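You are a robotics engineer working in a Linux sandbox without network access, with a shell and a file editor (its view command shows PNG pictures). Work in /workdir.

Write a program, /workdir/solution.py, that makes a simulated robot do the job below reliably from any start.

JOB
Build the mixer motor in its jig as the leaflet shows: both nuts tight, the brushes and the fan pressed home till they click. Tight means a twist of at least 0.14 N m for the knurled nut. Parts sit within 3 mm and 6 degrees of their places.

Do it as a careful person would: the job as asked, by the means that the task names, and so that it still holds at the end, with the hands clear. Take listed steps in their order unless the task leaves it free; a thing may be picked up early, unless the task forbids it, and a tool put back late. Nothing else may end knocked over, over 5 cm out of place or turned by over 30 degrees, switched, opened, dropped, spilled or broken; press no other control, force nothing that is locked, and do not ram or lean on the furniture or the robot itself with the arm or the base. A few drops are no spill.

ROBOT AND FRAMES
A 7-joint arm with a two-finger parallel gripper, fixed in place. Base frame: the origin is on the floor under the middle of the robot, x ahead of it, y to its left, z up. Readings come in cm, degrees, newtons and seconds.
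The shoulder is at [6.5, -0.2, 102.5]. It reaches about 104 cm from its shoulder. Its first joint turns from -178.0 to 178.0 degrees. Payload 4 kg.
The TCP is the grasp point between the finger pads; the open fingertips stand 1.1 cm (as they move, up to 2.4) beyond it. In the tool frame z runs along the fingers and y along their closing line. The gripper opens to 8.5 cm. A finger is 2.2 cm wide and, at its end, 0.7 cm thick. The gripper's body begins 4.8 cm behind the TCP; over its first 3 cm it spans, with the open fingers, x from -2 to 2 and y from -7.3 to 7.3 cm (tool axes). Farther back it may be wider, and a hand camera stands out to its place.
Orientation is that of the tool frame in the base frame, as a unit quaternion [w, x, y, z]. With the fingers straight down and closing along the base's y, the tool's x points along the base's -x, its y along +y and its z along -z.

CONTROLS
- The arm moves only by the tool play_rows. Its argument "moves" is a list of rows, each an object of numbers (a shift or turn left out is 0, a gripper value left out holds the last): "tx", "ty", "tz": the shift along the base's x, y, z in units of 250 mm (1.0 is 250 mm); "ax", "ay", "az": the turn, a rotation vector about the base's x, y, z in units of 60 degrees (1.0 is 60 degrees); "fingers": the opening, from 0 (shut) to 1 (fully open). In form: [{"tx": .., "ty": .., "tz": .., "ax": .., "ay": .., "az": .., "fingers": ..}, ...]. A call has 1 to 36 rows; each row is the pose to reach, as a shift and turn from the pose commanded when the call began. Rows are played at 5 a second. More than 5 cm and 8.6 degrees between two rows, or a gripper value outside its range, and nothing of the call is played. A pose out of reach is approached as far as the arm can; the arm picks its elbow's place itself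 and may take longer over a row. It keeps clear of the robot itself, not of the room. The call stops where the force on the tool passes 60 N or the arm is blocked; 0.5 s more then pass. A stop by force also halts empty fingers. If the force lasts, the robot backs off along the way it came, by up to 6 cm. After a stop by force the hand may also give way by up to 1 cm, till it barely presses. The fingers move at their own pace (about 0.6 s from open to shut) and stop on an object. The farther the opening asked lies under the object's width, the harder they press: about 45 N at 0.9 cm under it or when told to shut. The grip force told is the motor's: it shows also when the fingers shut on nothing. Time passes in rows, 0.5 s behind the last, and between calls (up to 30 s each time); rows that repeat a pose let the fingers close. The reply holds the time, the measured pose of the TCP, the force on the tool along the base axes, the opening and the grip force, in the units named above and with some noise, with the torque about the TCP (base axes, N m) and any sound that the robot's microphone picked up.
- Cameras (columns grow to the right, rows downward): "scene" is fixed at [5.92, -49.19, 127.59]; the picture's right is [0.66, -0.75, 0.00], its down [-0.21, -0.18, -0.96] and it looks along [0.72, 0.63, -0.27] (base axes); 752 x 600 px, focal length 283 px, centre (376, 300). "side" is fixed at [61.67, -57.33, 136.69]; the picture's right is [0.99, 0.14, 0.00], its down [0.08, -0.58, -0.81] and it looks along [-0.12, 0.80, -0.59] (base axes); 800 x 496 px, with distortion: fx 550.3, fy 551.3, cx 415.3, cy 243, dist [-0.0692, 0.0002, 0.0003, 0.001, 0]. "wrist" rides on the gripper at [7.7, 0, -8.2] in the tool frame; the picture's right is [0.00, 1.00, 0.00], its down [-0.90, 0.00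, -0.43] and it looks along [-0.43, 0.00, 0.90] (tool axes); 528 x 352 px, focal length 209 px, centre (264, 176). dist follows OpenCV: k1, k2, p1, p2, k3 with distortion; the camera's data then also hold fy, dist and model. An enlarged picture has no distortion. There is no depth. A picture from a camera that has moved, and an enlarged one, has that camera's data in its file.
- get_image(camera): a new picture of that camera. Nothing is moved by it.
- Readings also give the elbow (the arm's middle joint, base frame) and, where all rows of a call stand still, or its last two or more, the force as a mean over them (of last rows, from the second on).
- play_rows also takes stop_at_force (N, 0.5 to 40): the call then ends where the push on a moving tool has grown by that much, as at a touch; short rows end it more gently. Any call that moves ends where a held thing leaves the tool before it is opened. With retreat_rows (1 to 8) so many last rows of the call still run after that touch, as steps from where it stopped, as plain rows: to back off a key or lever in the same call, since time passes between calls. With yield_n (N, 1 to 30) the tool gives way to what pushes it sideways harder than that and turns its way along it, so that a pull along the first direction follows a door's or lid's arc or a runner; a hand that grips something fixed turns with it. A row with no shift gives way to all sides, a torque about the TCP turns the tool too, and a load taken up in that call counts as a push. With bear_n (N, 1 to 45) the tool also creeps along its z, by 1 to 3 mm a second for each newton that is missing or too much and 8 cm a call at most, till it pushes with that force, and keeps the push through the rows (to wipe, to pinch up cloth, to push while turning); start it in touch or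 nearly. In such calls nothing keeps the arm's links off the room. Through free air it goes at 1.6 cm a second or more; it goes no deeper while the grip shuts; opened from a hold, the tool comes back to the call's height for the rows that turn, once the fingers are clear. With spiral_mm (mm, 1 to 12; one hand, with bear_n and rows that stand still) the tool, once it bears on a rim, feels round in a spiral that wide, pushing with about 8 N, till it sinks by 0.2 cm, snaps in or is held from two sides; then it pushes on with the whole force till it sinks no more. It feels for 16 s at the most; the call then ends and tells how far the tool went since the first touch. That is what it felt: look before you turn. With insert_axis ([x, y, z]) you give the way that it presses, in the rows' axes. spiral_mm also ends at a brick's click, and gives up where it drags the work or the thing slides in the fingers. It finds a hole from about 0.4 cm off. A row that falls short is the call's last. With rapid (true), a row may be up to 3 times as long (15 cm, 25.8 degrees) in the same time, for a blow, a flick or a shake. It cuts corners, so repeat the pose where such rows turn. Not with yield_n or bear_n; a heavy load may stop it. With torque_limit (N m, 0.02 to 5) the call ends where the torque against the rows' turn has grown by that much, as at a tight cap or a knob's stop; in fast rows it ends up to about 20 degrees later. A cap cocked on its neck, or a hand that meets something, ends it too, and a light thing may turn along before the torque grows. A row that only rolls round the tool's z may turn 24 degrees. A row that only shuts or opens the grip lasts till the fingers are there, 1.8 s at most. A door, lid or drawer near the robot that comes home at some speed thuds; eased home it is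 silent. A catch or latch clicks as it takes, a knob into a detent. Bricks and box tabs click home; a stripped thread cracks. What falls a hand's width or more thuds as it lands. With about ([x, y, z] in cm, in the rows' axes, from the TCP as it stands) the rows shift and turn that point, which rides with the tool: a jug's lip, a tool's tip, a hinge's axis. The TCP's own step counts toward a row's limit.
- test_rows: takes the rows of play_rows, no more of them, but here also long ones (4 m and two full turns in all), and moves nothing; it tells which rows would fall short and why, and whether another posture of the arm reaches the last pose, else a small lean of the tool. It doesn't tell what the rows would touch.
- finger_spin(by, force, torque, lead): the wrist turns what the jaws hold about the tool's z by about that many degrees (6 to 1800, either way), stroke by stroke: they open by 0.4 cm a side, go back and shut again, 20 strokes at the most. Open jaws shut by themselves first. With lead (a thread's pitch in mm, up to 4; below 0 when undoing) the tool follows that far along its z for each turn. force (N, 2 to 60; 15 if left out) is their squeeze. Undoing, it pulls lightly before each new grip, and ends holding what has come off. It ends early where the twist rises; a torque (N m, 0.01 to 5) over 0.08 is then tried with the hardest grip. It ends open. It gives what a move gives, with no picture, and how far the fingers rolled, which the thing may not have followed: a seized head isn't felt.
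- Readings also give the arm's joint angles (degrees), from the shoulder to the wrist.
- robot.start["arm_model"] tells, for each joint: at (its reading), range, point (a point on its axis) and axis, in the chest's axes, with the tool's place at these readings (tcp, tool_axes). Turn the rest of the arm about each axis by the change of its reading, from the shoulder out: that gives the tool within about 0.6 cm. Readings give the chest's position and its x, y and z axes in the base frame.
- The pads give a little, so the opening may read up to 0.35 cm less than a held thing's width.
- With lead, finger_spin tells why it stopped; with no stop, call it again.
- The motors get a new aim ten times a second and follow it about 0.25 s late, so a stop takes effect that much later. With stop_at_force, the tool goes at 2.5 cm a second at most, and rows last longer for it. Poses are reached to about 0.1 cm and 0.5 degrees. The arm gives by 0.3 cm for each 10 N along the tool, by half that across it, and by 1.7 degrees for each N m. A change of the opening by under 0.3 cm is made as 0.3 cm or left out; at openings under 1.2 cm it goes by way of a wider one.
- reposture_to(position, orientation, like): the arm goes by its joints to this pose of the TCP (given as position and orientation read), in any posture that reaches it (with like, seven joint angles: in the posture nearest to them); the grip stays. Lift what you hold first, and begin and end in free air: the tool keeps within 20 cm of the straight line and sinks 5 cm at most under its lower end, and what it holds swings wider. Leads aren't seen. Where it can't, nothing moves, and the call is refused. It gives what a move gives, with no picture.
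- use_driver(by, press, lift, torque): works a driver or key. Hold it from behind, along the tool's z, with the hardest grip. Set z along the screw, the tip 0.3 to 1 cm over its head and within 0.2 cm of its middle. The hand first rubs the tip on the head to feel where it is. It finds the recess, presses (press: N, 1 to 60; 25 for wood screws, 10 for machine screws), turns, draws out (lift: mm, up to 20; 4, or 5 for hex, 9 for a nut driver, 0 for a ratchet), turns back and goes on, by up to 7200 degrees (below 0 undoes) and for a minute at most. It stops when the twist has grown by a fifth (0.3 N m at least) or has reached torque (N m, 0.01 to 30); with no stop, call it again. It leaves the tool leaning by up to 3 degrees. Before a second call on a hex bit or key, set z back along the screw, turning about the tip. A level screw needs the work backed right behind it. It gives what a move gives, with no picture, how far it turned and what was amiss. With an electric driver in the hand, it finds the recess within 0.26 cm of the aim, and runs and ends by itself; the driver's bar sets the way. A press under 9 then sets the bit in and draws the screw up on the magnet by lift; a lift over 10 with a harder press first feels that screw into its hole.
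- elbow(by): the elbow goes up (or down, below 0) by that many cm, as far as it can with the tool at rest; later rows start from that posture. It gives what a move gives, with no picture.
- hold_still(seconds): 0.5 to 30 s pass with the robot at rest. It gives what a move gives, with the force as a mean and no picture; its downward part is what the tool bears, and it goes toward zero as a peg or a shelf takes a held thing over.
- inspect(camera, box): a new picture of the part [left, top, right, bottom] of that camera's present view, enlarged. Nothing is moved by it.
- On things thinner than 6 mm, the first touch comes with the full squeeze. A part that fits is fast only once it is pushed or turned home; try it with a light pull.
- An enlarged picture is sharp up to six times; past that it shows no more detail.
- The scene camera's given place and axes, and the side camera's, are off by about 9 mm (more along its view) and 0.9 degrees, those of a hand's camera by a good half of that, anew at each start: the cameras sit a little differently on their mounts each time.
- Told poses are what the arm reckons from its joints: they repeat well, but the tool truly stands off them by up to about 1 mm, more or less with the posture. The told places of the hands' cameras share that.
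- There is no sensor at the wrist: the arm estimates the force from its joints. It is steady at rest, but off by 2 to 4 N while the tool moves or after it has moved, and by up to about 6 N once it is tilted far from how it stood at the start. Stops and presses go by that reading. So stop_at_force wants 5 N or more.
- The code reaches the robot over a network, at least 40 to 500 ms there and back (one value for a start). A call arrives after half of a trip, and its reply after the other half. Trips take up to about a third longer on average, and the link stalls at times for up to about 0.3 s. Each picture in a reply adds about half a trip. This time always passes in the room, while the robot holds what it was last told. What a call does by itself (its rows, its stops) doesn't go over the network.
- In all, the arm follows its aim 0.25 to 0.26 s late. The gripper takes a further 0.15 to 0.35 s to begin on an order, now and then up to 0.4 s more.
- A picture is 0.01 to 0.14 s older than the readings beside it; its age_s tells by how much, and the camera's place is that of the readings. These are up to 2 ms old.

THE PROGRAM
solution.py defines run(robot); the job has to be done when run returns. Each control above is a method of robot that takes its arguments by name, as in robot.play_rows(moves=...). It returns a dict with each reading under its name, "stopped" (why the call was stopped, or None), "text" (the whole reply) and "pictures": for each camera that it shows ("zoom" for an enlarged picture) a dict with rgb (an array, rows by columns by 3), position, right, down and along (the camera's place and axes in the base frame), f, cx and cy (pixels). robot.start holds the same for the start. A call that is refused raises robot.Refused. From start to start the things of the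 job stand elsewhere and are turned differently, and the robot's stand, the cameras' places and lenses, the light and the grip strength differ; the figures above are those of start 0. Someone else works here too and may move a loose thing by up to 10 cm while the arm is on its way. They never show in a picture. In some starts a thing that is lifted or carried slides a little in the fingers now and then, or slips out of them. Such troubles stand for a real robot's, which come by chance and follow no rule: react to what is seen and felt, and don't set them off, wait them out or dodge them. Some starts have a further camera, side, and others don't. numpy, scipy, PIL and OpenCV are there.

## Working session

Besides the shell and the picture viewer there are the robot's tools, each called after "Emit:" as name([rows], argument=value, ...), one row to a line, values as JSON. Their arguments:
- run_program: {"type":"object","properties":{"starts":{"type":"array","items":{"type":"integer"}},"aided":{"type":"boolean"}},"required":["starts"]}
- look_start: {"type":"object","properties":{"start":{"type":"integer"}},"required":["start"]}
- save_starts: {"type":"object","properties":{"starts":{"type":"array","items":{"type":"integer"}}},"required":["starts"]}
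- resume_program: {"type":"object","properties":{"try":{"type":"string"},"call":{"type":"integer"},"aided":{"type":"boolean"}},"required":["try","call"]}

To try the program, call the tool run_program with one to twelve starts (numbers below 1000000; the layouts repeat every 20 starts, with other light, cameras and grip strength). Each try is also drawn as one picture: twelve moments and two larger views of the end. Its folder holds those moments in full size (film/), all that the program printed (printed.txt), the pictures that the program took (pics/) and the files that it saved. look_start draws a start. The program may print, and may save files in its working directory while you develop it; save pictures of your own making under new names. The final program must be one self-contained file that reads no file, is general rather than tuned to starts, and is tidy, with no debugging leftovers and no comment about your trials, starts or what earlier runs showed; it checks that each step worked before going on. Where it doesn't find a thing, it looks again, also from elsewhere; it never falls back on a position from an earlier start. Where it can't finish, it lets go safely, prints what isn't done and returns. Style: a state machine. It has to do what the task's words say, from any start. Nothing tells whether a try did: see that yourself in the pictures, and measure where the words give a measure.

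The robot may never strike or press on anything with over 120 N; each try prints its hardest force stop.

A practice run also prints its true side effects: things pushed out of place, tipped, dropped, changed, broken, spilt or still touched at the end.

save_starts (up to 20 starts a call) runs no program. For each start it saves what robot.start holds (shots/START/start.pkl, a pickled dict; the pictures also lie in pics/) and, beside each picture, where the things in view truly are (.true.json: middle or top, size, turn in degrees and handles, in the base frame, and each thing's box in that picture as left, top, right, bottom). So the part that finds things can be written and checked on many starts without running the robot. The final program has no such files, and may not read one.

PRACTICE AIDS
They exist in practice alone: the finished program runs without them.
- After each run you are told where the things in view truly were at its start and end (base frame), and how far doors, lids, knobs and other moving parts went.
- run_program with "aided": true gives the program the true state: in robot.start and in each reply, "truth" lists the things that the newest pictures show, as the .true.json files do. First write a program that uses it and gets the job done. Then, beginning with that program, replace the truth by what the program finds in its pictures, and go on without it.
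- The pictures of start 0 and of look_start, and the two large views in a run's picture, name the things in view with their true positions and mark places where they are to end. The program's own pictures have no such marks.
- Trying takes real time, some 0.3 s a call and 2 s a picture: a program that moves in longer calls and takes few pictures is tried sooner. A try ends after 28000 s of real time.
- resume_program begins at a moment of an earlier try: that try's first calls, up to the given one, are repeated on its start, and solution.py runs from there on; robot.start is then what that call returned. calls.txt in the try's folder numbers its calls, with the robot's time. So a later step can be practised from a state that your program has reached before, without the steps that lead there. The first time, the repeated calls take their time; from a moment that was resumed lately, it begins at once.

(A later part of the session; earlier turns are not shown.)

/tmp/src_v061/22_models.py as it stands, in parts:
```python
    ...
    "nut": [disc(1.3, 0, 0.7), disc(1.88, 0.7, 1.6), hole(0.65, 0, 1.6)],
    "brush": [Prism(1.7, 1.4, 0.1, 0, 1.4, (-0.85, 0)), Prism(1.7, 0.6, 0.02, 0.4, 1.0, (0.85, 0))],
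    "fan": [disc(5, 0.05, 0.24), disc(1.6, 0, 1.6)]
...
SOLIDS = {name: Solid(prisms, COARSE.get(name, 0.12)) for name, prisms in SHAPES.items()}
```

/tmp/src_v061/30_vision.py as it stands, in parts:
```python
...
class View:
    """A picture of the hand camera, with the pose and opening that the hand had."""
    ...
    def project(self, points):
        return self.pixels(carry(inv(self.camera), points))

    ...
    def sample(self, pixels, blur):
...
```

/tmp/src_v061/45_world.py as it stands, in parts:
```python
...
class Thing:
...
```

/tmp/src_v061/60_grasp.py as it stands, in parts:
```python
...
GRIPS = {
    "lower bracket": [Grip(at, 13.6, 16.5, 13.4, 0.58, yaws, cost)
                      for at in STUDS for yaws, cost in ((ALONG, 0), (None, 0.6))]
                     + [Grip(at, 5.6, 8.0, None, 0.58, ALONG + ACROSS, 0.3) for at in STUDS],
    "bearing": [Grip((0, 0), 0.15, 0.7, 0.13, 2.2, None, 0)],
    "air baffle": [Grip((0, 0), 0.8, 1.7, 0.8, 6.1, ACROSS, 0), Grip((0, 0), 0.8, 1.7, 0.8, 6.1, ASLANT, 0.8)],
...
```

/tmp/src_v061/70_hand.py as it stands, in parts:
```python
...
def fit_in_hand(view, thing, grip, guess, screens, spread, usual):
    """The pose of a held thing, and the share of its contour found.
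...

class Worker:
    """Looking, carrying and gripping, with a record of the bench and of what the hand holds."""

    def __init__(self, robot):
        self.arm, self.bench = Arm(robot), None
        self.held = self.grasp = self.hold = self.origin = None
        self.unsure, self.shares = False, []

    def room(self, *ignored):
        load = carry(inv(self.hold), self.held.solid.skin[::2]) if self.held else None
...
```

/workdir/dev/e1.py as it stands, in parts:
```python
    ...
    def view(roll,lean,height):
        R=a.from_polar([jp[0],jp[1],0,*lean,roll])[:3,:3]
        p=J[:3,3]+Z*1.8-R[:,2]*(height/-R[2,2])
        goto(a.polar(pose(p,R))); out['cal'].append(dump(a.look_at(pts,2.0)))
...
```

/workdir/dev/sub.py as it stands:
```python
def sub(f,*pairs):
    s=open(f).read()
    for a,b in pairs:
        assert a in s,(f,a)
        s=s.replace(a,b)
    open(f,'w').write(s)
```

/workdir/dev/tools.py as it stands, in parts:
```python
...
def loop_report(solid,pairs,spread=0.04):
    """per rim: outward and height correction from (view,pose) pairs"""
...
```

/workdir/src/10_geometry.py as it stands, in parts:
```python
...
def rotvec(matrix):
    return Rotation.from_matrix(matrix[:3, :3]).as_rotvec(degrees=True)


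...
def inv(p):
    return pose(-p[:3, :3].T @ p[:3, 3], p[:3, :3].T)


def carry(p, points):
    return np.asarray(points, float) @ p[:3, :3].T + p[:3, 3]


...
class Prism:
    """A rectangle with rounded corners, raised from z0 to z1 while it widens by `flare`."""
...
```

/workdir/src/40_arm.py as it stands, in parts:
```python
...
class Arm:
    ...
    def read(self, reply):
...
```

```bash
cd /workdir && python - <<'E'
exec(open('dev/sub.py').read())
sub('src/22_models.py',('Prism(1.7, 0.6, 0.02, 0.4, 1.0, (0.85, 0))','Prism(1.7, 0.64, 0.02, 0.4, 1.0, (0.85, 0))'))
sub('src/70_hand.py',('''class Worker:
''','''def carbon_width(view, placed):
    """The width of a brush's carbon across the face that is uppermost."""
    along, across = np.meshgrid(np.linspace(0.6, 1.6, 30), np.arange(0.18, 0.46, 0.004))
    width = 0.0
    for side in (1, -1):
        colours = view.sample(view.project(carry(placed, np.dstack([along, side * across, np.ones_like(along)]))), 1.0)
        width += across[0, np.linalg.norm(np.gradient(colours.mean(0), axis=0), axis=1).argmax()]
    return width


class Worker:
'''))
E
cat > /tmp/t11.py <<'E'
__name__='x'
exec(open('/workdir/dev/tools.py').read())
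D=pickle.load(open('/tmp/brush.pkl','rb')); pairs=[]; out=[]
for c in D:
    class Ey: mount=c['mount']; doubt=c['doubt']
    v=View(c['z'],c['tool'],c['opening'],Ey); th=Thing('brush',v.tool@inv(c['hold']))
    placed,share=fit_in_hand(v,th,GRIPS['brush'][0],th.pose,[],(0.03,0.03,0.3,2),0.5)
    if 'bring' in c['name']:
        w=carbon_width(v,placed); m=inv(v.tool)@placed@c['hold0']
        print(c['name'][:20],f'w {w:.3f} share {share:.2f}',(carry(inv(v.tool)@placed,(1.7,0,.7))-carry(inv(c['hold0']),(1.7,0,.7))).round(2),rotvec(m).round(1))
        if w>0.62 and share>0.5 and abs(v.tool[2,3]-78.7)<1: pairs.append((v,placed))
loop_report(SOLIDS['brush'],pairs)
E
python /tmp/t11.py
```

```text
060_start307/s0608_1 w 0.360 share 0.47 [-0.08 -0.08  0.04] [-0.1  1.2 -0.5]
060_start307/s0671_1 w 0.360 share 0.50 [ 0.   -0.09  0.01] [ 0.1  0.1 -0.6]
060_start314/s0832_1 w 0.360 share 0.55 [-0.09 -0.01  0.  ] [-0.1  0.4 -0.1]
060_start314/s0891_1 w 0.360 share 0.54 [-0.03  0.   -0.04] [ 0.2  1.  -0. ]
060_start314/s0978_1 w 0.360 share 0.50 [-0.05  0.    0.12] [ 0.1  0.3 -0.2]
061_start322/s0522_1 w 0.360 share 0.56 [ 0.03 -0.    0.1 ] [-0.  -0.4  0.3]
061_start322/s0569_1 w 0.360 share 0.56 [0.01 0.   0.03] [-0.1 -0.   0.1]
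061_start322/s0573_1 w 0.360 share 0.50 [-0.   -0.   -0.06] [-0.1  4.1 -0. ]
061_start322/s0712_1 w 0.360 share 0.48 [-0.03  0.01 -0.07] [-0.1  1.5  0.2]
061_start325/s0569_1 w 0.360 share 0.52 [-0.03 -0.    0.09] [0.1 0.9 0.3]
061_start325/s0619_1 w 0.360 share 0.52 [-0.05 -0.01  0.15] [-0.1  0.1  0.4]
061_start331/s0509_1 w 0.360 share 0.49 [ 0.02  0.03 -0.17] [0.2 0.1 0.2]
061_start331/s0514_1 w 0.360 share 0.52 [ 0.02  0.03 -0.05] [0.1 1.4 0.1]
061_start331/s0571_1 w 0.360 share 0.50 [-0.07  0.02  0.05] [0.4 0.  0.1]
061_start331/s0575_1 w 0.360 share 0.55 [-0.06  0.03  0.24] [ 0.2 -1.4  0.1]
061_start332/s0791_1 w 0.360 share 0.45 [-0.01  0.01  0.08] [-0.1  0.7 -0.2]
061_start332/s0836_1 w 0.360 share 0.54 [0.01 0.02 0.17] [-0.1  0.1 -0.1]
061_start333/s0492_1 w 0.360 share 0.59 [-0.02 -0.01  0.04] [-0.3  0.9 -0.2]
061_start333/s0570_1 w 0.360 share 0.59 [-0.03 -0.01  0.05] [-0.   0.6 -0. ]
061_start335/s0698_1 w 0.360 share 0.53 [-0.    0.04 -0.01] [-0.2 -0.4  0.7]
061_start335/s0741_1 w 0.360 share 0.47 [-0.02  0.01  0.07] [0.1 0.8 0.2]
061_start335/s0834_1 w 0.360 share 0.47 [-0.05 -0.06  0.04] [-0.4  1.1 -0.6]
061_start335/s0981_1 w 0.360 share 0.65 [-0.81  0.01  1.92] [ -0.  -11.4  -0.3]
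061_start335/s0986_1 w 0.360 share 0.60 [-0.76  0.    1.18] [ 0.  -7.5 -0.5]
061_start335/s0991_1 w 0.360 share 0.61 [-0.49  0.    1.05] [-0.  -7.7 -0.1]
061_start335/s1132_1 w 0.360 share 0.58 [-0.48  0.01  1.36] [  0.3 -22.1   0.1]
061_start335/s1137_1 w 0.360 share 0.66 [-0.72  0.01  1.58] [  0.2 -40.7   0.3]
061_start335/s1282_1 w 0.360 share 0.65 [-0.76  0.02  1.79] [  0.1 -11.4  -0. ]
061_start335/s1429_1 w 0.360 share 0.54 [-0.46  0.02  1.39] [  0.1 -34.8   0.4]
061_start335/s1434_1 w 0.360 share 0.69 [-0.86  0.01  1.41] [ 0.2 -8.7 -0.6]
061_start335/s1581_1 w 0.360 share 0.64 [-0.65  0.02  1.48] [ -0.4 -22.5   0.3]
061_start335/s1731_1 w 0.360 share 0.64 [-0.87  0.02  1.85] [  0.3 -11.4  -0.1]
061_start335/s1802_1 w 0.360 share 0.54 [-0.06  0.02  0.07] [-0.2  0.7  0.2]
061_start336/s0531_1 w 0.360 share 0.48 [ 0.01 -0.03  0.04] [-0.2  0.1 -0. ]
061_start336/s0636_1 w 0.360 share 0.48 [ 0.02 -0.04 -0.03] [ 0.1  0.4 -0.5]
061_start336/s0641_1 w 0.360 share 0.55 [-0.34 -0.03  0.44] [  0.2 -27.8  -0.2]
061_start338/s6656_1 w 0.360 share 0.54 [ 0.04 -0.02  0.02] [-0.3  0.5 -0.3]
061_start338/s6701_1 w 0.360 share 0.54 [-0.01  0.01  0.02] [-0.1  0.6  0.2]
061_start338/s6774_1 w 0.360 share 0.57 [-0.01 -0.02  0.03] [-0.1  0.6 -0.1]
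061_start339/s0600_1 w 0.360 share 0.55 [-0.08  0.02  0.1 ] [0.3 0.1 0.1]
061_start339/s0693_1 w 0.360 share 0.60 [-0.12  0.03  0.01] [-0.4  0.3  0.4]
052_start101/s0528_1 w 0.360 share 0.54 [-0.02 -0.   -0.01] [-0.2  1.1  0.3]
052_start101/s0532_1 w 0.360 share 0.50 [-0.01 -0.    0.17] [-0.3 -2.3  0.4]
052_start101/s0602_1 w 0.360 share 0.52 [-0.12  0.    0.09] [0.1 0.2 0.4]
052_start104/s0682_1 w 0.360 share 0.52 [0.03 0.04 0.07] [0.1 0.7 0.2]
052_start104/s0733_1 w 0.360 share 0.54 [-0.08  0.06  0.01] [0.2 1.  0.1]
052_start105/s0524_1 w 0.360 share 0.52 [ 0.01 -0.04 -0.01] [ 0.   0.2 -0.5]
052_start105/s0570_1 w 0.360 share 0.47 [-0.   -0.07 -0.01] [-0.1 -0.2 -0.7]
052_start106/s0599_1 w 0.360 share 0.57 [-0.   -0.01 -0.  ] [-0.2  0.1  0. ]
052_start106/s0672_1 w 0.360 share 0.54 [ 0.03 -0.01 -0.01] [-0.3  0.   0.1]
052_start110/s0624_1 w 0.360 share 0.57 [ 0.04 -0.02  0.01] [ 0.2 -0.2 -0. ]
052_start110/s0628_1 w 0.360 share 0.52 [ 0.04 -0.02  0.24] [ 0.2 -4.1 -0. ]
052_start110/s0707_1 w 0.360 share 0.58 [-0.   -0.01  0.01] [0.3 0.5 0. ]
052_start110/s0711_1 w 0.360 share 0.60 [ 0.   -0.01  0.17] [ 0.3 -2.3 -0. ]
052_start111/s0651_1 w 0.360 share 0.47 [-0.04  0.03  0.08] [0.1 0.9 0.4]
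052_start111/s0702_1 w 0.360 share 0.50 [0.1  0.02 0.06] [-0.1 -0.4  0.6]
052_start112/s0714_1 w 0.360 share 0.49 [ 0.04 -0.07 -0.05] [ 0.   0.1 -0.4]
052_start112/s0770_1 w 0.360 share 0.50 [-0.04 -0.08  0.02] [-0.1  1.2 -0.6]
052_start113/s0562_1 w 0.360 share 0.50 [-0.02  0.01  0.06] [0.3 0.7 0.1]
052_start113/s0643_1 w 0.360 share 0.48 [-0.07  0.    0.04] [-0.1  0.3 -0.1]
052_start114/s0600_1 w 0.360 share 0.50 [-0.04  0.08  0.07] [0.  0.4 0.4]
052_start114/s0689_1 w 0.360 share 0.52 [0.02 0.07 0.04] [-0.1  0.8  0.4]
052_start118/s0543_1 w 0.360 share 0.52 [-0.05  0.04  0.08] [-0.3  0.6  0.7]
052_start118/s0592_1 w 0.360 share 0.50 [-0.02  0.03 -0.  ] [-0.3  1.2  0.6]
054_start200/s0559_1 w 0.360 share 0.54 [0.01 0.02 0.02] [0.2 0.4 0.5]
054_start200/s0607_1 w 0.360 share 0.51 [-0.03 -0.01  0.11] [ 0.1  0.  -0.1]
054_start200/s0676_1 w 0.360 share 0.55 [ 0.03 -0.   -0.02] [-0.1  0.2 -0. ]
054_start201/s0508_1 w 0.360 share 0.49 [-0.04  0.04 -0.  ] [-0.2 -0.1  0.4]
054_start201/s0512_1 w 0.360 share 0.42 [-0.04  0.03  0.2 ] [-0.3 -2.9  0.1]
054_start201/s0566_1 w 0.360 share 0.47 [0.01 0.04 0.02] [0.5 0.2 0.4]
054_start201/s0571_1 w 0.360 share 0.56 [0.01 0.03 0.26] [ 0.3 -2.5 -0. ]
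054_start202/s0526_1 w 0.360 share 0.61 [ 0.01 -0.05  0.03] [-0.2  0.1 -0.2]
054_start202/s0569_1 w 0.360 share 0.59 [-0.01 -0.05  0.07] [-0.1 -0.1 -0.1]
054_start202/s0573_1 w 0.360 share 0.55 [-0.01 -0.05  0.25] [-0.1 -3.2  0. ]
054_start203/s0632_1 w 0.360 share 0.56 [-0.05  0.05  0.01] [0.  0.8 0.4]
054_start203/s0733_1 w 0.360 share 0.54 [-0.05  0.02  0.05] [-0.2  0.6 -0.3]
054_start204/s0774_1 w 0.360 share 0.55 [-0.07  0.03  0.12] [ 0.2  0.5 -0.1]
054_start204/s0827_1 w 0.360 share 0.58 [-0.02  0.03  0.02] [-0.3  0.1 -0. ]
054_start204/s0832_1 w 0.360 share 0.49 [-0.03  0.03  0.21] [-0.2  0.9  0. ]
054_start206/s0642_1 w 0.360 share 0.60 [ 0.01 -0.05  0.03] [-0.3  0.1  0.4]
054_start206/s0711_1 w 0.360 share 0.63 [-0.07 -0.06  0.02] [-0.1  0.4  0.1]
054_start206/s0715_1 w 0.360 share 0.45 [-0.07 -0.07  0.17] [ 0.  -0.8  0.1]
054_start207/s0620_1 w 0.360 share 0.52 [-0.1  -0.07  0.06] [ 0.1  1.  -0.5]
054_start207/s0661_1 w 0.360 share 0.54 [-0.03 -0.06  0.04] [-0.1  0.9 -0.2]
054_start207/s0666_1 w 0.360 share 0.48 [-0.03 -0.06  0.25] [ 0.  -4.2 -0.1]
054_start208/s0539_1 w 0.360 share 0.46 [ 0.01 -0.04  0.01] [ 0.1  0.2 -0.1]
054_start208/s0600_1 w 0.360 share 0.48 [-0.01 -0.03  0.03] [ 0.1 -0.  -0.4]
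054_start215/s0676_1 w 0.360 share 0.56 [ 0.01 -0.08 -0.06] [-0.2  0.7 -0.2]
054_start215/s0680_1 w 0.360 share 0.53 [-0.01 -0.09  0.29] [-0.1 -4.7 -0.3]
054_start215/s0747_1 w 0.360 share 0.54 [-0.   -0.09  0.05] [-0.1  0.4 -0.5]
054_start216/s0616_1 w 0.360 share 0.48 [ 0.01 -0.04 -0.02] [-0.2  0.3 -0.3]
054_start216/s0620_1 w 0.360 share 0.45 [ 0.01 -0.04  0.23] [-0.1 -2.6 -0.4]
054_start216/s0691_1 w 0.360 share 0.49 [-0.04 -0.04  0.06] [ 0.   0.9 -0.5]
```

```bash
cd /workdir && sed -i 's/along, across = np.meshgrid(np.linspace(0.6, 1.6, 30), np.arange(0.18, 0.46, 0.004))/across, along = np.meshgrid(np.arange(0.18, 0.46, 0.004), np.linspace(0.6, 1.6, 30))/' src/70_hand.py && sed -i 's/i=ok\[0\]/i=ok[(e[ok]+0.0005*num[ok]).argmin()]/' /tmp/t10.py && python /tmp/t10.py && python /tmp/t11.py | awk '/ w /{printf "%s %s %s; ", substr($1,1,18), $3, $5; if(NR%4==0) print ""; next} {print}'
```

```text
180
060_start307/s0608 0.592 0.47; 060_start307/s0671 0.588 0.50; 060_start314/s0832 0.596 0.55; 060_start314/s0891 0.600 0.54; 
060_start314/s0978 0.588 0.50; 061_start322/s0522 0.600 0.56; 061_start322/s0569 0.600 0.56; 061_start322/s0573 0.592 0.50; 
061_start322/s0712 0.596 0.48; 061_start325/s0569 0.596 0.52; 061_start325/s0619 0.608 0.52; 061_start331/s0509 0.584 0.49; 
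061_start331/s0514 0.604 0.51; 061_start331/s0571 0.600 0.50; 061_start331/s0575 0.616 0.54; 061_start332/s0791 0.596 0.45; 
061_start332/s0836 0.608 0.54; 061_start333/s0492 0.604 0.59; 061_start333/s0570 0.600 0.59; 061_start335/s0698 0.596 0.53; 
061_start335/s0741 0.600 0.47; 061_start335/s0834 0.560 0.47; 061_start335/s0981 0.648 0.65; 061_start335/s0986 0.616 0.59; 
061_start335/s0991 0.604 0.62; 061_start335/s1132 0.620 0.58; 061_start335/s1137 0.624 0.66; 061_start335/s1282 0.648 0.65; 
061_start335/s1429 0.608 0.54; 061_start335/s1434 0.628 0.70; 061_start335/s1581 0.616 0.64; 061_start335/s1731 0.644 0.64; 
061_start335/s1802 0.596 0.54; 061_start336/s0531 0.592 0.48; 061_start336/s0636 0.584 0.48; 061_start336/s0641 0.604 0.55; 
061_start338/s6656 0.608 0.54; 061_start338/s6701 0.600 0.54; 061_start338/s6774 0.604 0.57; 061_start339/s0600 0.604 0.55; 
061_start339/s0693 0.608 0.60; 052_start101/s0528 0.608 0.54; 052_start101/s0532 0.620 0.51; 052_start101/s0602 0.608 0.52; 
052_start104/s0682 0.600 0.52; 052_start104/s0733 0.596 0.54; 052_start105/s0524 0.596 0.52; 052_start105/s0570 0.608 0.47; 
052_start106/s0599 0.616 0.57; 052_start106/s0672 0.620 0.54; 052_start110/s0624 0.600 0.57; 052_start110/s0628 0.608 0.52; 
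052_start110/s0707 0.600 0.58; 052_start110/s0711 0.612 0.58; 052_start111/s0651 0.600 0.47; 052_start111/s0702 0.592 0.50; 
052_start112/s0714 0.600 0.49; 052_start112/s0770 0.612 0.50; 052_start113/s0562 0.612 0.50; 052_start113/s0643 0.612 0.48; 
052_start114/s0600 0.600 0.50; 052_start114/s0689 0.600 0.52; 052_start118/s0543 0.600 0.52; 052_start118/s0592 0.596 0.50; 
054_start200/s0559 0.604 0.54; 054_start200/s0607 0.604 0.51; 054_start200/s0676 0.748 0.55; 054_start201/s0508 0.580 0.49; 
054_start201/s0512 0.608 0.44; 054_start201/s0566 0.584 0.47; 054_start201/s0571 0.604 0.56; 054_start202/s0526 0.604 0.61; 
054_start202/s0569 0.604 0.59; 054_start202/s0573 0.612 0.53; 054_start203/s0632 0.604 0.56; 054_start203/s0733 0.600 0.54; 
054_start204/s0774 0.600 0.55; 054_start204/s0827 0.592 0.58; 054_start204/s0832 0.596 0.49; 054_start206/s0642 0.604 0.60; 
054_start206/s0711 0.600 0.63; 054_start206/s0715 0.608 0.46; 054_start207/s0620 0.596 0.52; 054_start207/s0661 0.600 0.54; 
054_start207/s0666 0.612 0.48; 054_start208/s0539 0.588 0.46; 054_start208/s0600 0.588 0.48; 054_start215/s0676 0.604 0.56; 
054_start215/s0680 0.612 0.53; 054_start215/s0747 0.604 0.54; 054_start216/s0616 0.604 0.48; 054_start216/s0620 0.624 0.45; 
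054_start216/s0691 0.608 0.49;   0 add at [-0.85  0.  ] size [1.7 1.4] -> [1.68 1.38]  z 0.00 -> -0.004  n=13 w=0.63
  0 add at [-0.85  0.  ] size [1.7 1.4] -> [1.705 1.405]  z 1.40 -> 1.416  n=102 w=0.36
  1 add at [0.85 0.  ] size [1.7  0.64] -> [1.703 0.643]  z 0.40 -> 0.400  n=210 w=0.66
  1 add at [0.85 0.  ] size [1.7  0.64] -> [1.68 0.62]  z 1.00 -> 0.961  n=252 w=0.50
```

```bash
cd /workdir && wc -l src/* && cat mk.sh && cat src/70_hand.py
```

```text
    11 src/00_head.py
   254 src/10_geometry.py
    54 src/20_parts.py
    56 src/22_models.py
   207 src/30_vision.py
   203 src/40_arm.py
   140 src/45_world.py
    53 src/48_colour.py
    74 src/50_survey.py
   321 src/55_census.py
   174 src/60_grasp.py
   122 src/62_staging.py
   227 src/70_hand.py
   646 src/80_job.py
    11 src/90_run.py
  2553 total
#!/bin/bash
# mk.sh [resume.pkl] [stop tuple] [from state] [hook file]
cd /workdir
{ cat src/*.py; echo "RESUME = '$1'; STOP = ${2:-None}; FROM_STATE = '$3'"; cat dev/harness.py; [ -n "$4" ] && cat $4; } > solution.py
python -m py_compile solution.py


# ---------------------------------------------------------------- the hand at work

SQUEEZE = {"air baffle": 0.6, "fan": 0.9}       # how far under a thing's width the fingers are told to go, if not 1 cm


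def fit_in_hand(view, thing, grip, guess, screens, spread, usual):
    """The pose of a held thing, and the share of its contour found.

    One picture tells distances poorly, so the plainest account that fits is taken: the thing lies within
    `spread` of the guess; or, with less than the `usual` share there, it has sunk and turned, or slid any way.
    """
    axes, pivot = view.tool[:3, :3], (*grip.at, (grip.z0 + grip.z1) / 2)
    span = np.arange(-20, 21) * 0.11
    offsets = np.array([(x, 0, z) for x in span for z in span]) @ axes.T
    doubts = 0.06 * np.hypot(offsets[:, 0], offsets[:, 1]) + np.where(offsets[:, 2] > 0, 0.06, -0.02) * offsets[:, 2]

    def placing(x):
        """For a shift, then turns about the closing line, the thing's axis and the tool's x."""
        rotation = turn(axes[:, 1], x[3]) @ turn(guess[:3, 2], x[4]) @ turn(axes[:, 0], x[5])
        return nudged(guess, np.r_[x[:3], rotvec(rotation)], pivot)

    def scan(pitches, rolls):
        turns = [np.array([0, 0, 0, pitch, roll, 0.0]) for pitch in pitches for roll in rolls]
        scores = np.array([sweep(thing.solid, placing(x), offsets, [view], 0.11, screens) - doubts for x in turns])
        best, offset = np.unravel_index(scores.argmax(), scores.shape)
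        return np.r_[offsets[offset], turns[best][3:]]

    def fit(start, sigma, margin):
        x, share = align([(view, thing.solid, placing, screens)], (*sigma, 0.4), 0.3, start)
        return share - margin, placing(x), share

    near = fit(None, (*spread, 1), 0)
    if near[0] > 0.92 * usual:
        return near[1:]
    step = float(np.clip(18 / thing.solid.size, 2.0, 8))
    slid = scan(np.arange(-round(45 / step), round(45 / step) + 1) * step, [0])
    if thing.kind not in ROUND:
        slid = scan([slid[3]], np.arange(-5, 6) * 2.5)
        slid = scan(slid[3] + np.arange(-3, 4) * step, [slid[4]])
    fits = [near, fit(slid, (0.04, 0.04, 2, 20, 6), 0.06), fit(slid, (2, 2, 2, 20, 6), 0.16)]
    note("hand fit", shares=[found[2] for found in fits])
    return max(fits, key=lambda found: found[0])[1:]


def carbon_width(view, placed):
    """The width of a brush's carbon across the face that is uppermost."""
    across, along = np.meshgrid(np.arange(0.18, 0.46, 0.004), np.linspace(0.6, 1.6, 30))
    width = 0.0
    for side in (1, -1):
        colours = view.sample(view.project(carry(placed, np.dstack([along, side * across, np.ones_like(along)]))), 1.0)
        width += across[0, np.linalg.norm(np.gradient(colours.mean(0), axis=0), axis=1).argmax()]
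    return width


class Worker:
    """Looking, carrying and gripping, with a record of the bench and of what the hand holds."""

    def __init__(self, robot):
        self.arm, self.bench = Arm(robot), None
        self.held = self.grasp = self.hold = self.origin = None
        self.unsure, self.shares = False, []

    def room(self, *ignored):
        load = carry(inv(self.hold), self.held.solid.skin[::2]) if self.held else None
        return Room(self.bench, self.held, *ignored, load=load)

    # -- moving

    def approach(self, goal, opening=None):
        """Follow a free way toward the goal. Returns whether the tool got there."""
        arm = self.arm
        for _ in range(4):
            path = route(arm, self.room(), goal, opening or arm.opening, 2.5 if self.held else 4.0)
            if arm.play(path or [goal], opening) or not arm.shied:
                break
        if arm.stopped and not arm.shied:
            raise Trouble("the arm was stopped on its way")
        if 1.0 < apart(arm.tool, goal) < 4.0:
            arm.go(goal, 2.0)
        return apart(arm.tool, goal) < 1.0 and np.linalg.norm(rotvec(goal @ inv(arm.tool))) < 5

    def rise(self, anew=False):
        """Go up into the free air, and take the arm's usual posture there if it has lost it, or `anew`."""
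        arm = self.arm
        bearing, roll = arm.here()[[0, 5]]
        if arm.joints[5] < 0 and abs(arm.joints[4]) > 60:       # a mirrored wrist has its range on the other side
            roll = min(roll, -60) if arm.joints[6] > 0 else max(roll, 60)
        arrived = self.approach(arm.from_polar([bearing, 45, arm.shoulder[2] + 8, 0, 0, np.clip(roll, -140, 140)]))
        if (anew or arm.twisted or not arrived) and arm.tool[2, 3] > arm.shoulder[2]:
            arm.reposture()

    def travel(self, goal, opening=None):
        """Go there past everything. The fingers narrow at the start of the way, but widen at its end."""
        arm = self.arm
        narrow = opening if opening is not None and opening < arm.opening else None
        if arm.twisted or not self.approach(goal, narrow):
            self.rise(anew=True)
            if not self.approach(goal, narrow):
                raise Trouble("the arm fell short")
        if opening is not None and opening > arm.opening + 0.3:
            arm.set_fingers(opening)

    def edge_on(self, goal, pace, force=7):
        """Go straight on toward the goal until the tool is really held up. Returns whether it got there."""
        arm = self.arm
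        for _ in range(8):
            before = apart(arm.tool, goal)
            if arm.go(goal, pace, stop_at_force=force):
                return True
            if before - apart(arm.tool, goal) < 0.07:
                break
        return False

    # -- looking

    def viewpoints(self, point, distance):
        """Poses from which the hand camera has this point before it, clear of the fingers."""
        arm = self.arm
        bearing = arm.polar(pose(point))[0]
        ray = unit(arm.eye.mount[:3, :3] @ (0, -0.1, 1))
        for lean in (0, -15, -30, -45, 15):
            for roll in range(-140, 141, 35):
                rotation = arm.from_polar([bearing, 1, 0, 0, lean, roll])[:3, :3]
                yield pose(point - rotation @ (arm.eye.mount[:3, 3] + ray * distance), rotation), abs(lean) / 60

    def view_of(self, thing, earlier, margin):
        """Go where the thing shows well, from a new side, and take its picture."""
        arm, room = self.arm, self.room()
        points = carry(thing.pose, thing.solid.contours(carry(inv(thing.pose), thing.centre + 30 * Z))[:, :3])
        middle, size = (points.min(0) + points.max(0)) / 2, np.linalg.norm(np.ptp(points, axis=0)) / 2
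        screens, ranked, roll = self.bench.screens(middle, thing), [], arm.here()[5]
        for extra in (0, 4, 8, 14):
            for tool, cost in self.viewpoints(middle, 12.4 + 1.3 * (size + margin) + extra):
                sight = carry(tool, arm.eye.mount[:3, 3]) - middle
                cost += extra / 10 + strain(arm, tool)
                cost += apart(tool, arm.tool) / 60 + abs(arm.polar(tool)[5] - roll) / 250
                cost += sum(max(0, 42 - between(sight, view.camera[:3, 3] - middle)) / 14 for view in earlier)
                cost += max(0, between(sight, Z) - 35) / 15
                ranked.append((cost, tool))
        best_cost, best = math.inf, None
        for cost, tool in sorted(ranked, key=lambda pair: pair[0]):
            if cost < best_cost and room.gap(tool, FULL_OPEN) > 2.5:
                hidden, eye = np.zeros(len(points[::8]), bool), carry(tool, arm.eye.mount[:3, 3])
                for solid, at in screens:
                    hidden |= solid.hides(carry(inv(at), points[::8] + 0.1 * Z), carry(inv(at), eye))
                if cost + 4 * hidden.mean() < best_cost:
                    best_cost, best = cost + 4 * hidden.mean(), tool
        if best is None:
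            raise Trouble(f"there is no place from which to see the {thing.kind}")
        self.travel(best, FULL_OPEN)
        return arm.look_at(points, margin)

    def views_of(self, thing, margin=2.0):
        first = self.view_of(thing, [], margin)
        return [first, self.view_of(thing, [first], margin)]

    # -- gripping

    def take(self, thing, grasp):
        """Pick the thing up, after a last look at it from close by; after a miss, a little lower."""
        arm, opening = self.arm, open_wide(grasp.grip)
        thing.tried.append(thing.pose @ grasp.hold)
        self.travel(thing.pose @ grasp.hold @ shift(z=-4.5), opening)
        view = arm.look_at(thing.skin[::10], 0.8)
        screens = self.bench.screens(thing.centre, thing)
        placed, share = refine(thing.solid, thing.pose, [view], (0.15, 0.15, 0.02, 0.2, 0.2, 0.5), 0.3, screens)
        note("pre-grasp", thing, placed, share, [view])
        if share < 0.33:
            raise Trouble(f"the {thing.kind} is no longer there")
        thing.pose = placed
        goal = shift(z=-0.07 * (thing.misses % 3)) @ thing.pose @ grasp.hold
        if not self.edge_on(goal, 0.4):
            thing.misses = 0
            arm.go(arm.tool @ shift(z=-4), 1.0)
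            raise Trouble(f"the fingers met something at the {thing.kind}")
        for _ in range(3):
            if apart(goal, arm.tool) > 0.06:
                arm.go(goal, 0.5)
        arm.set_fingers(max(0.0, grasp.grip.width - SQUEEZE.get(thing.kind, 1.0)))
        note("closed", width=arm.opening, want=grasp.grip.width, force=arm.force, err=arm.tool[:3, 3] - goal[:3, 3])
        if not -0.5 < arm.opening - grasp.grip.width < 0.25:
            arm.set_fingers(opening)
            arm.go(arm.tool @ shift(z=-4), 1.0)
            thing.misses += 1
            raise Trouble(f"the fingers missed the {thing.kind}")
        hold = inv(thing.pose) @ arm.tool
        hold = hold @ shift(y=carry(inv(hold), (*grasp.grip.at, grasp.grip.z1))[1])
        self.held, self.grasp, self.hold, self.shares = thing, grasp, hold, [0.4]
        arm.gripping = True
        self.check_hold((0.08, 0.08, 0.015, 0.3))
        self.origin = arm.tool
        arm.go(shift(z=4) @ arm.tool, 0.7)

    def check_hold(self, spread=None, least=0.0):
        """See how the thing lies in the fingers; record that if it has moved by `least`. Returns whether it slid."""
        arm, thing, before = self.arm, self.held, self.hold
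        notable = 0.1 + 0.025 * thing.solid.size
        if spread is None:      # seen from right above, a small thing hardly shows its height
            sight = arm.tool[:3, :3] @ (arm.eye.mount[:3, 3] - carry(inv(self.hold), thing.solid.middle))
            spread = (0.03, 0.03, 0.3 if thing.solid.size > 3 else 0.02 + 0.28 * ramp(between(sight, Z), 15, 32), 2.0)
        for _ in range(2):
            view = arm.look_at(carry(arm.tool @ inv(self.hold), thing.solid.skin[::10]), 1.0)
            guess = view.tool @ inv(self.hold)
            screens = self.bench.screens(guess[:3, 3], thing)
            placed, share = fit_in_hand(view, thing, self.grasp.grip, guess, screens, spread, max(self.shares))
            self.shares.append(share)
            moved = farthest(thing.solid, guess, placed)
            note("in hand", thing, placed, share, [view], by=moved, slid=(inv(view.tool) @ placed @ self.hold)[:3, 3], turn=rotvec(inv(view.tool) @ placed @ self.hold))
            if share > 0.3 and moved > least * notable:
                self.hold = inv(placed) @ view.tool
            if moved < 0.6:
                break
        thing.pose = arm.tool @ inv(self.hold)
        swung = between(self.hold[2, :3], self.grasp.hold[2, :3]) > (4 if thing.kind == "armature" else 20)
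        pinch = (*self.grasp.grip.at, self.grasp.grip.z1)
        crept = math.dist(carry(inv(self.hold), pinch), carry(inv(self.grasp.hold), pinch))
        self.unsure = share < 0.3 or swung or crept > 1.0
        note("SLID", when=self.unsure or farthest(thing.solid, inv(before), inv(self.hold)) > notable, kind=thing.kind, by=farthest(thing.solid, inv(before), inv(self.hold)), unsure=self.unsure)
        return farthest(thing.solid, inv(before), inv(self.hold)) > notable

    def let_go(self):
        arm, thing, width = self.arm, self.held, self.grasp.grip.width
        thing.pose, arm.gripping = arm.tool @ inv(self.hold), False
        self.held = self.grasp = self.hold = None
        arm.set_fingers(min(FULL_OPEN, width + 0.8))
```

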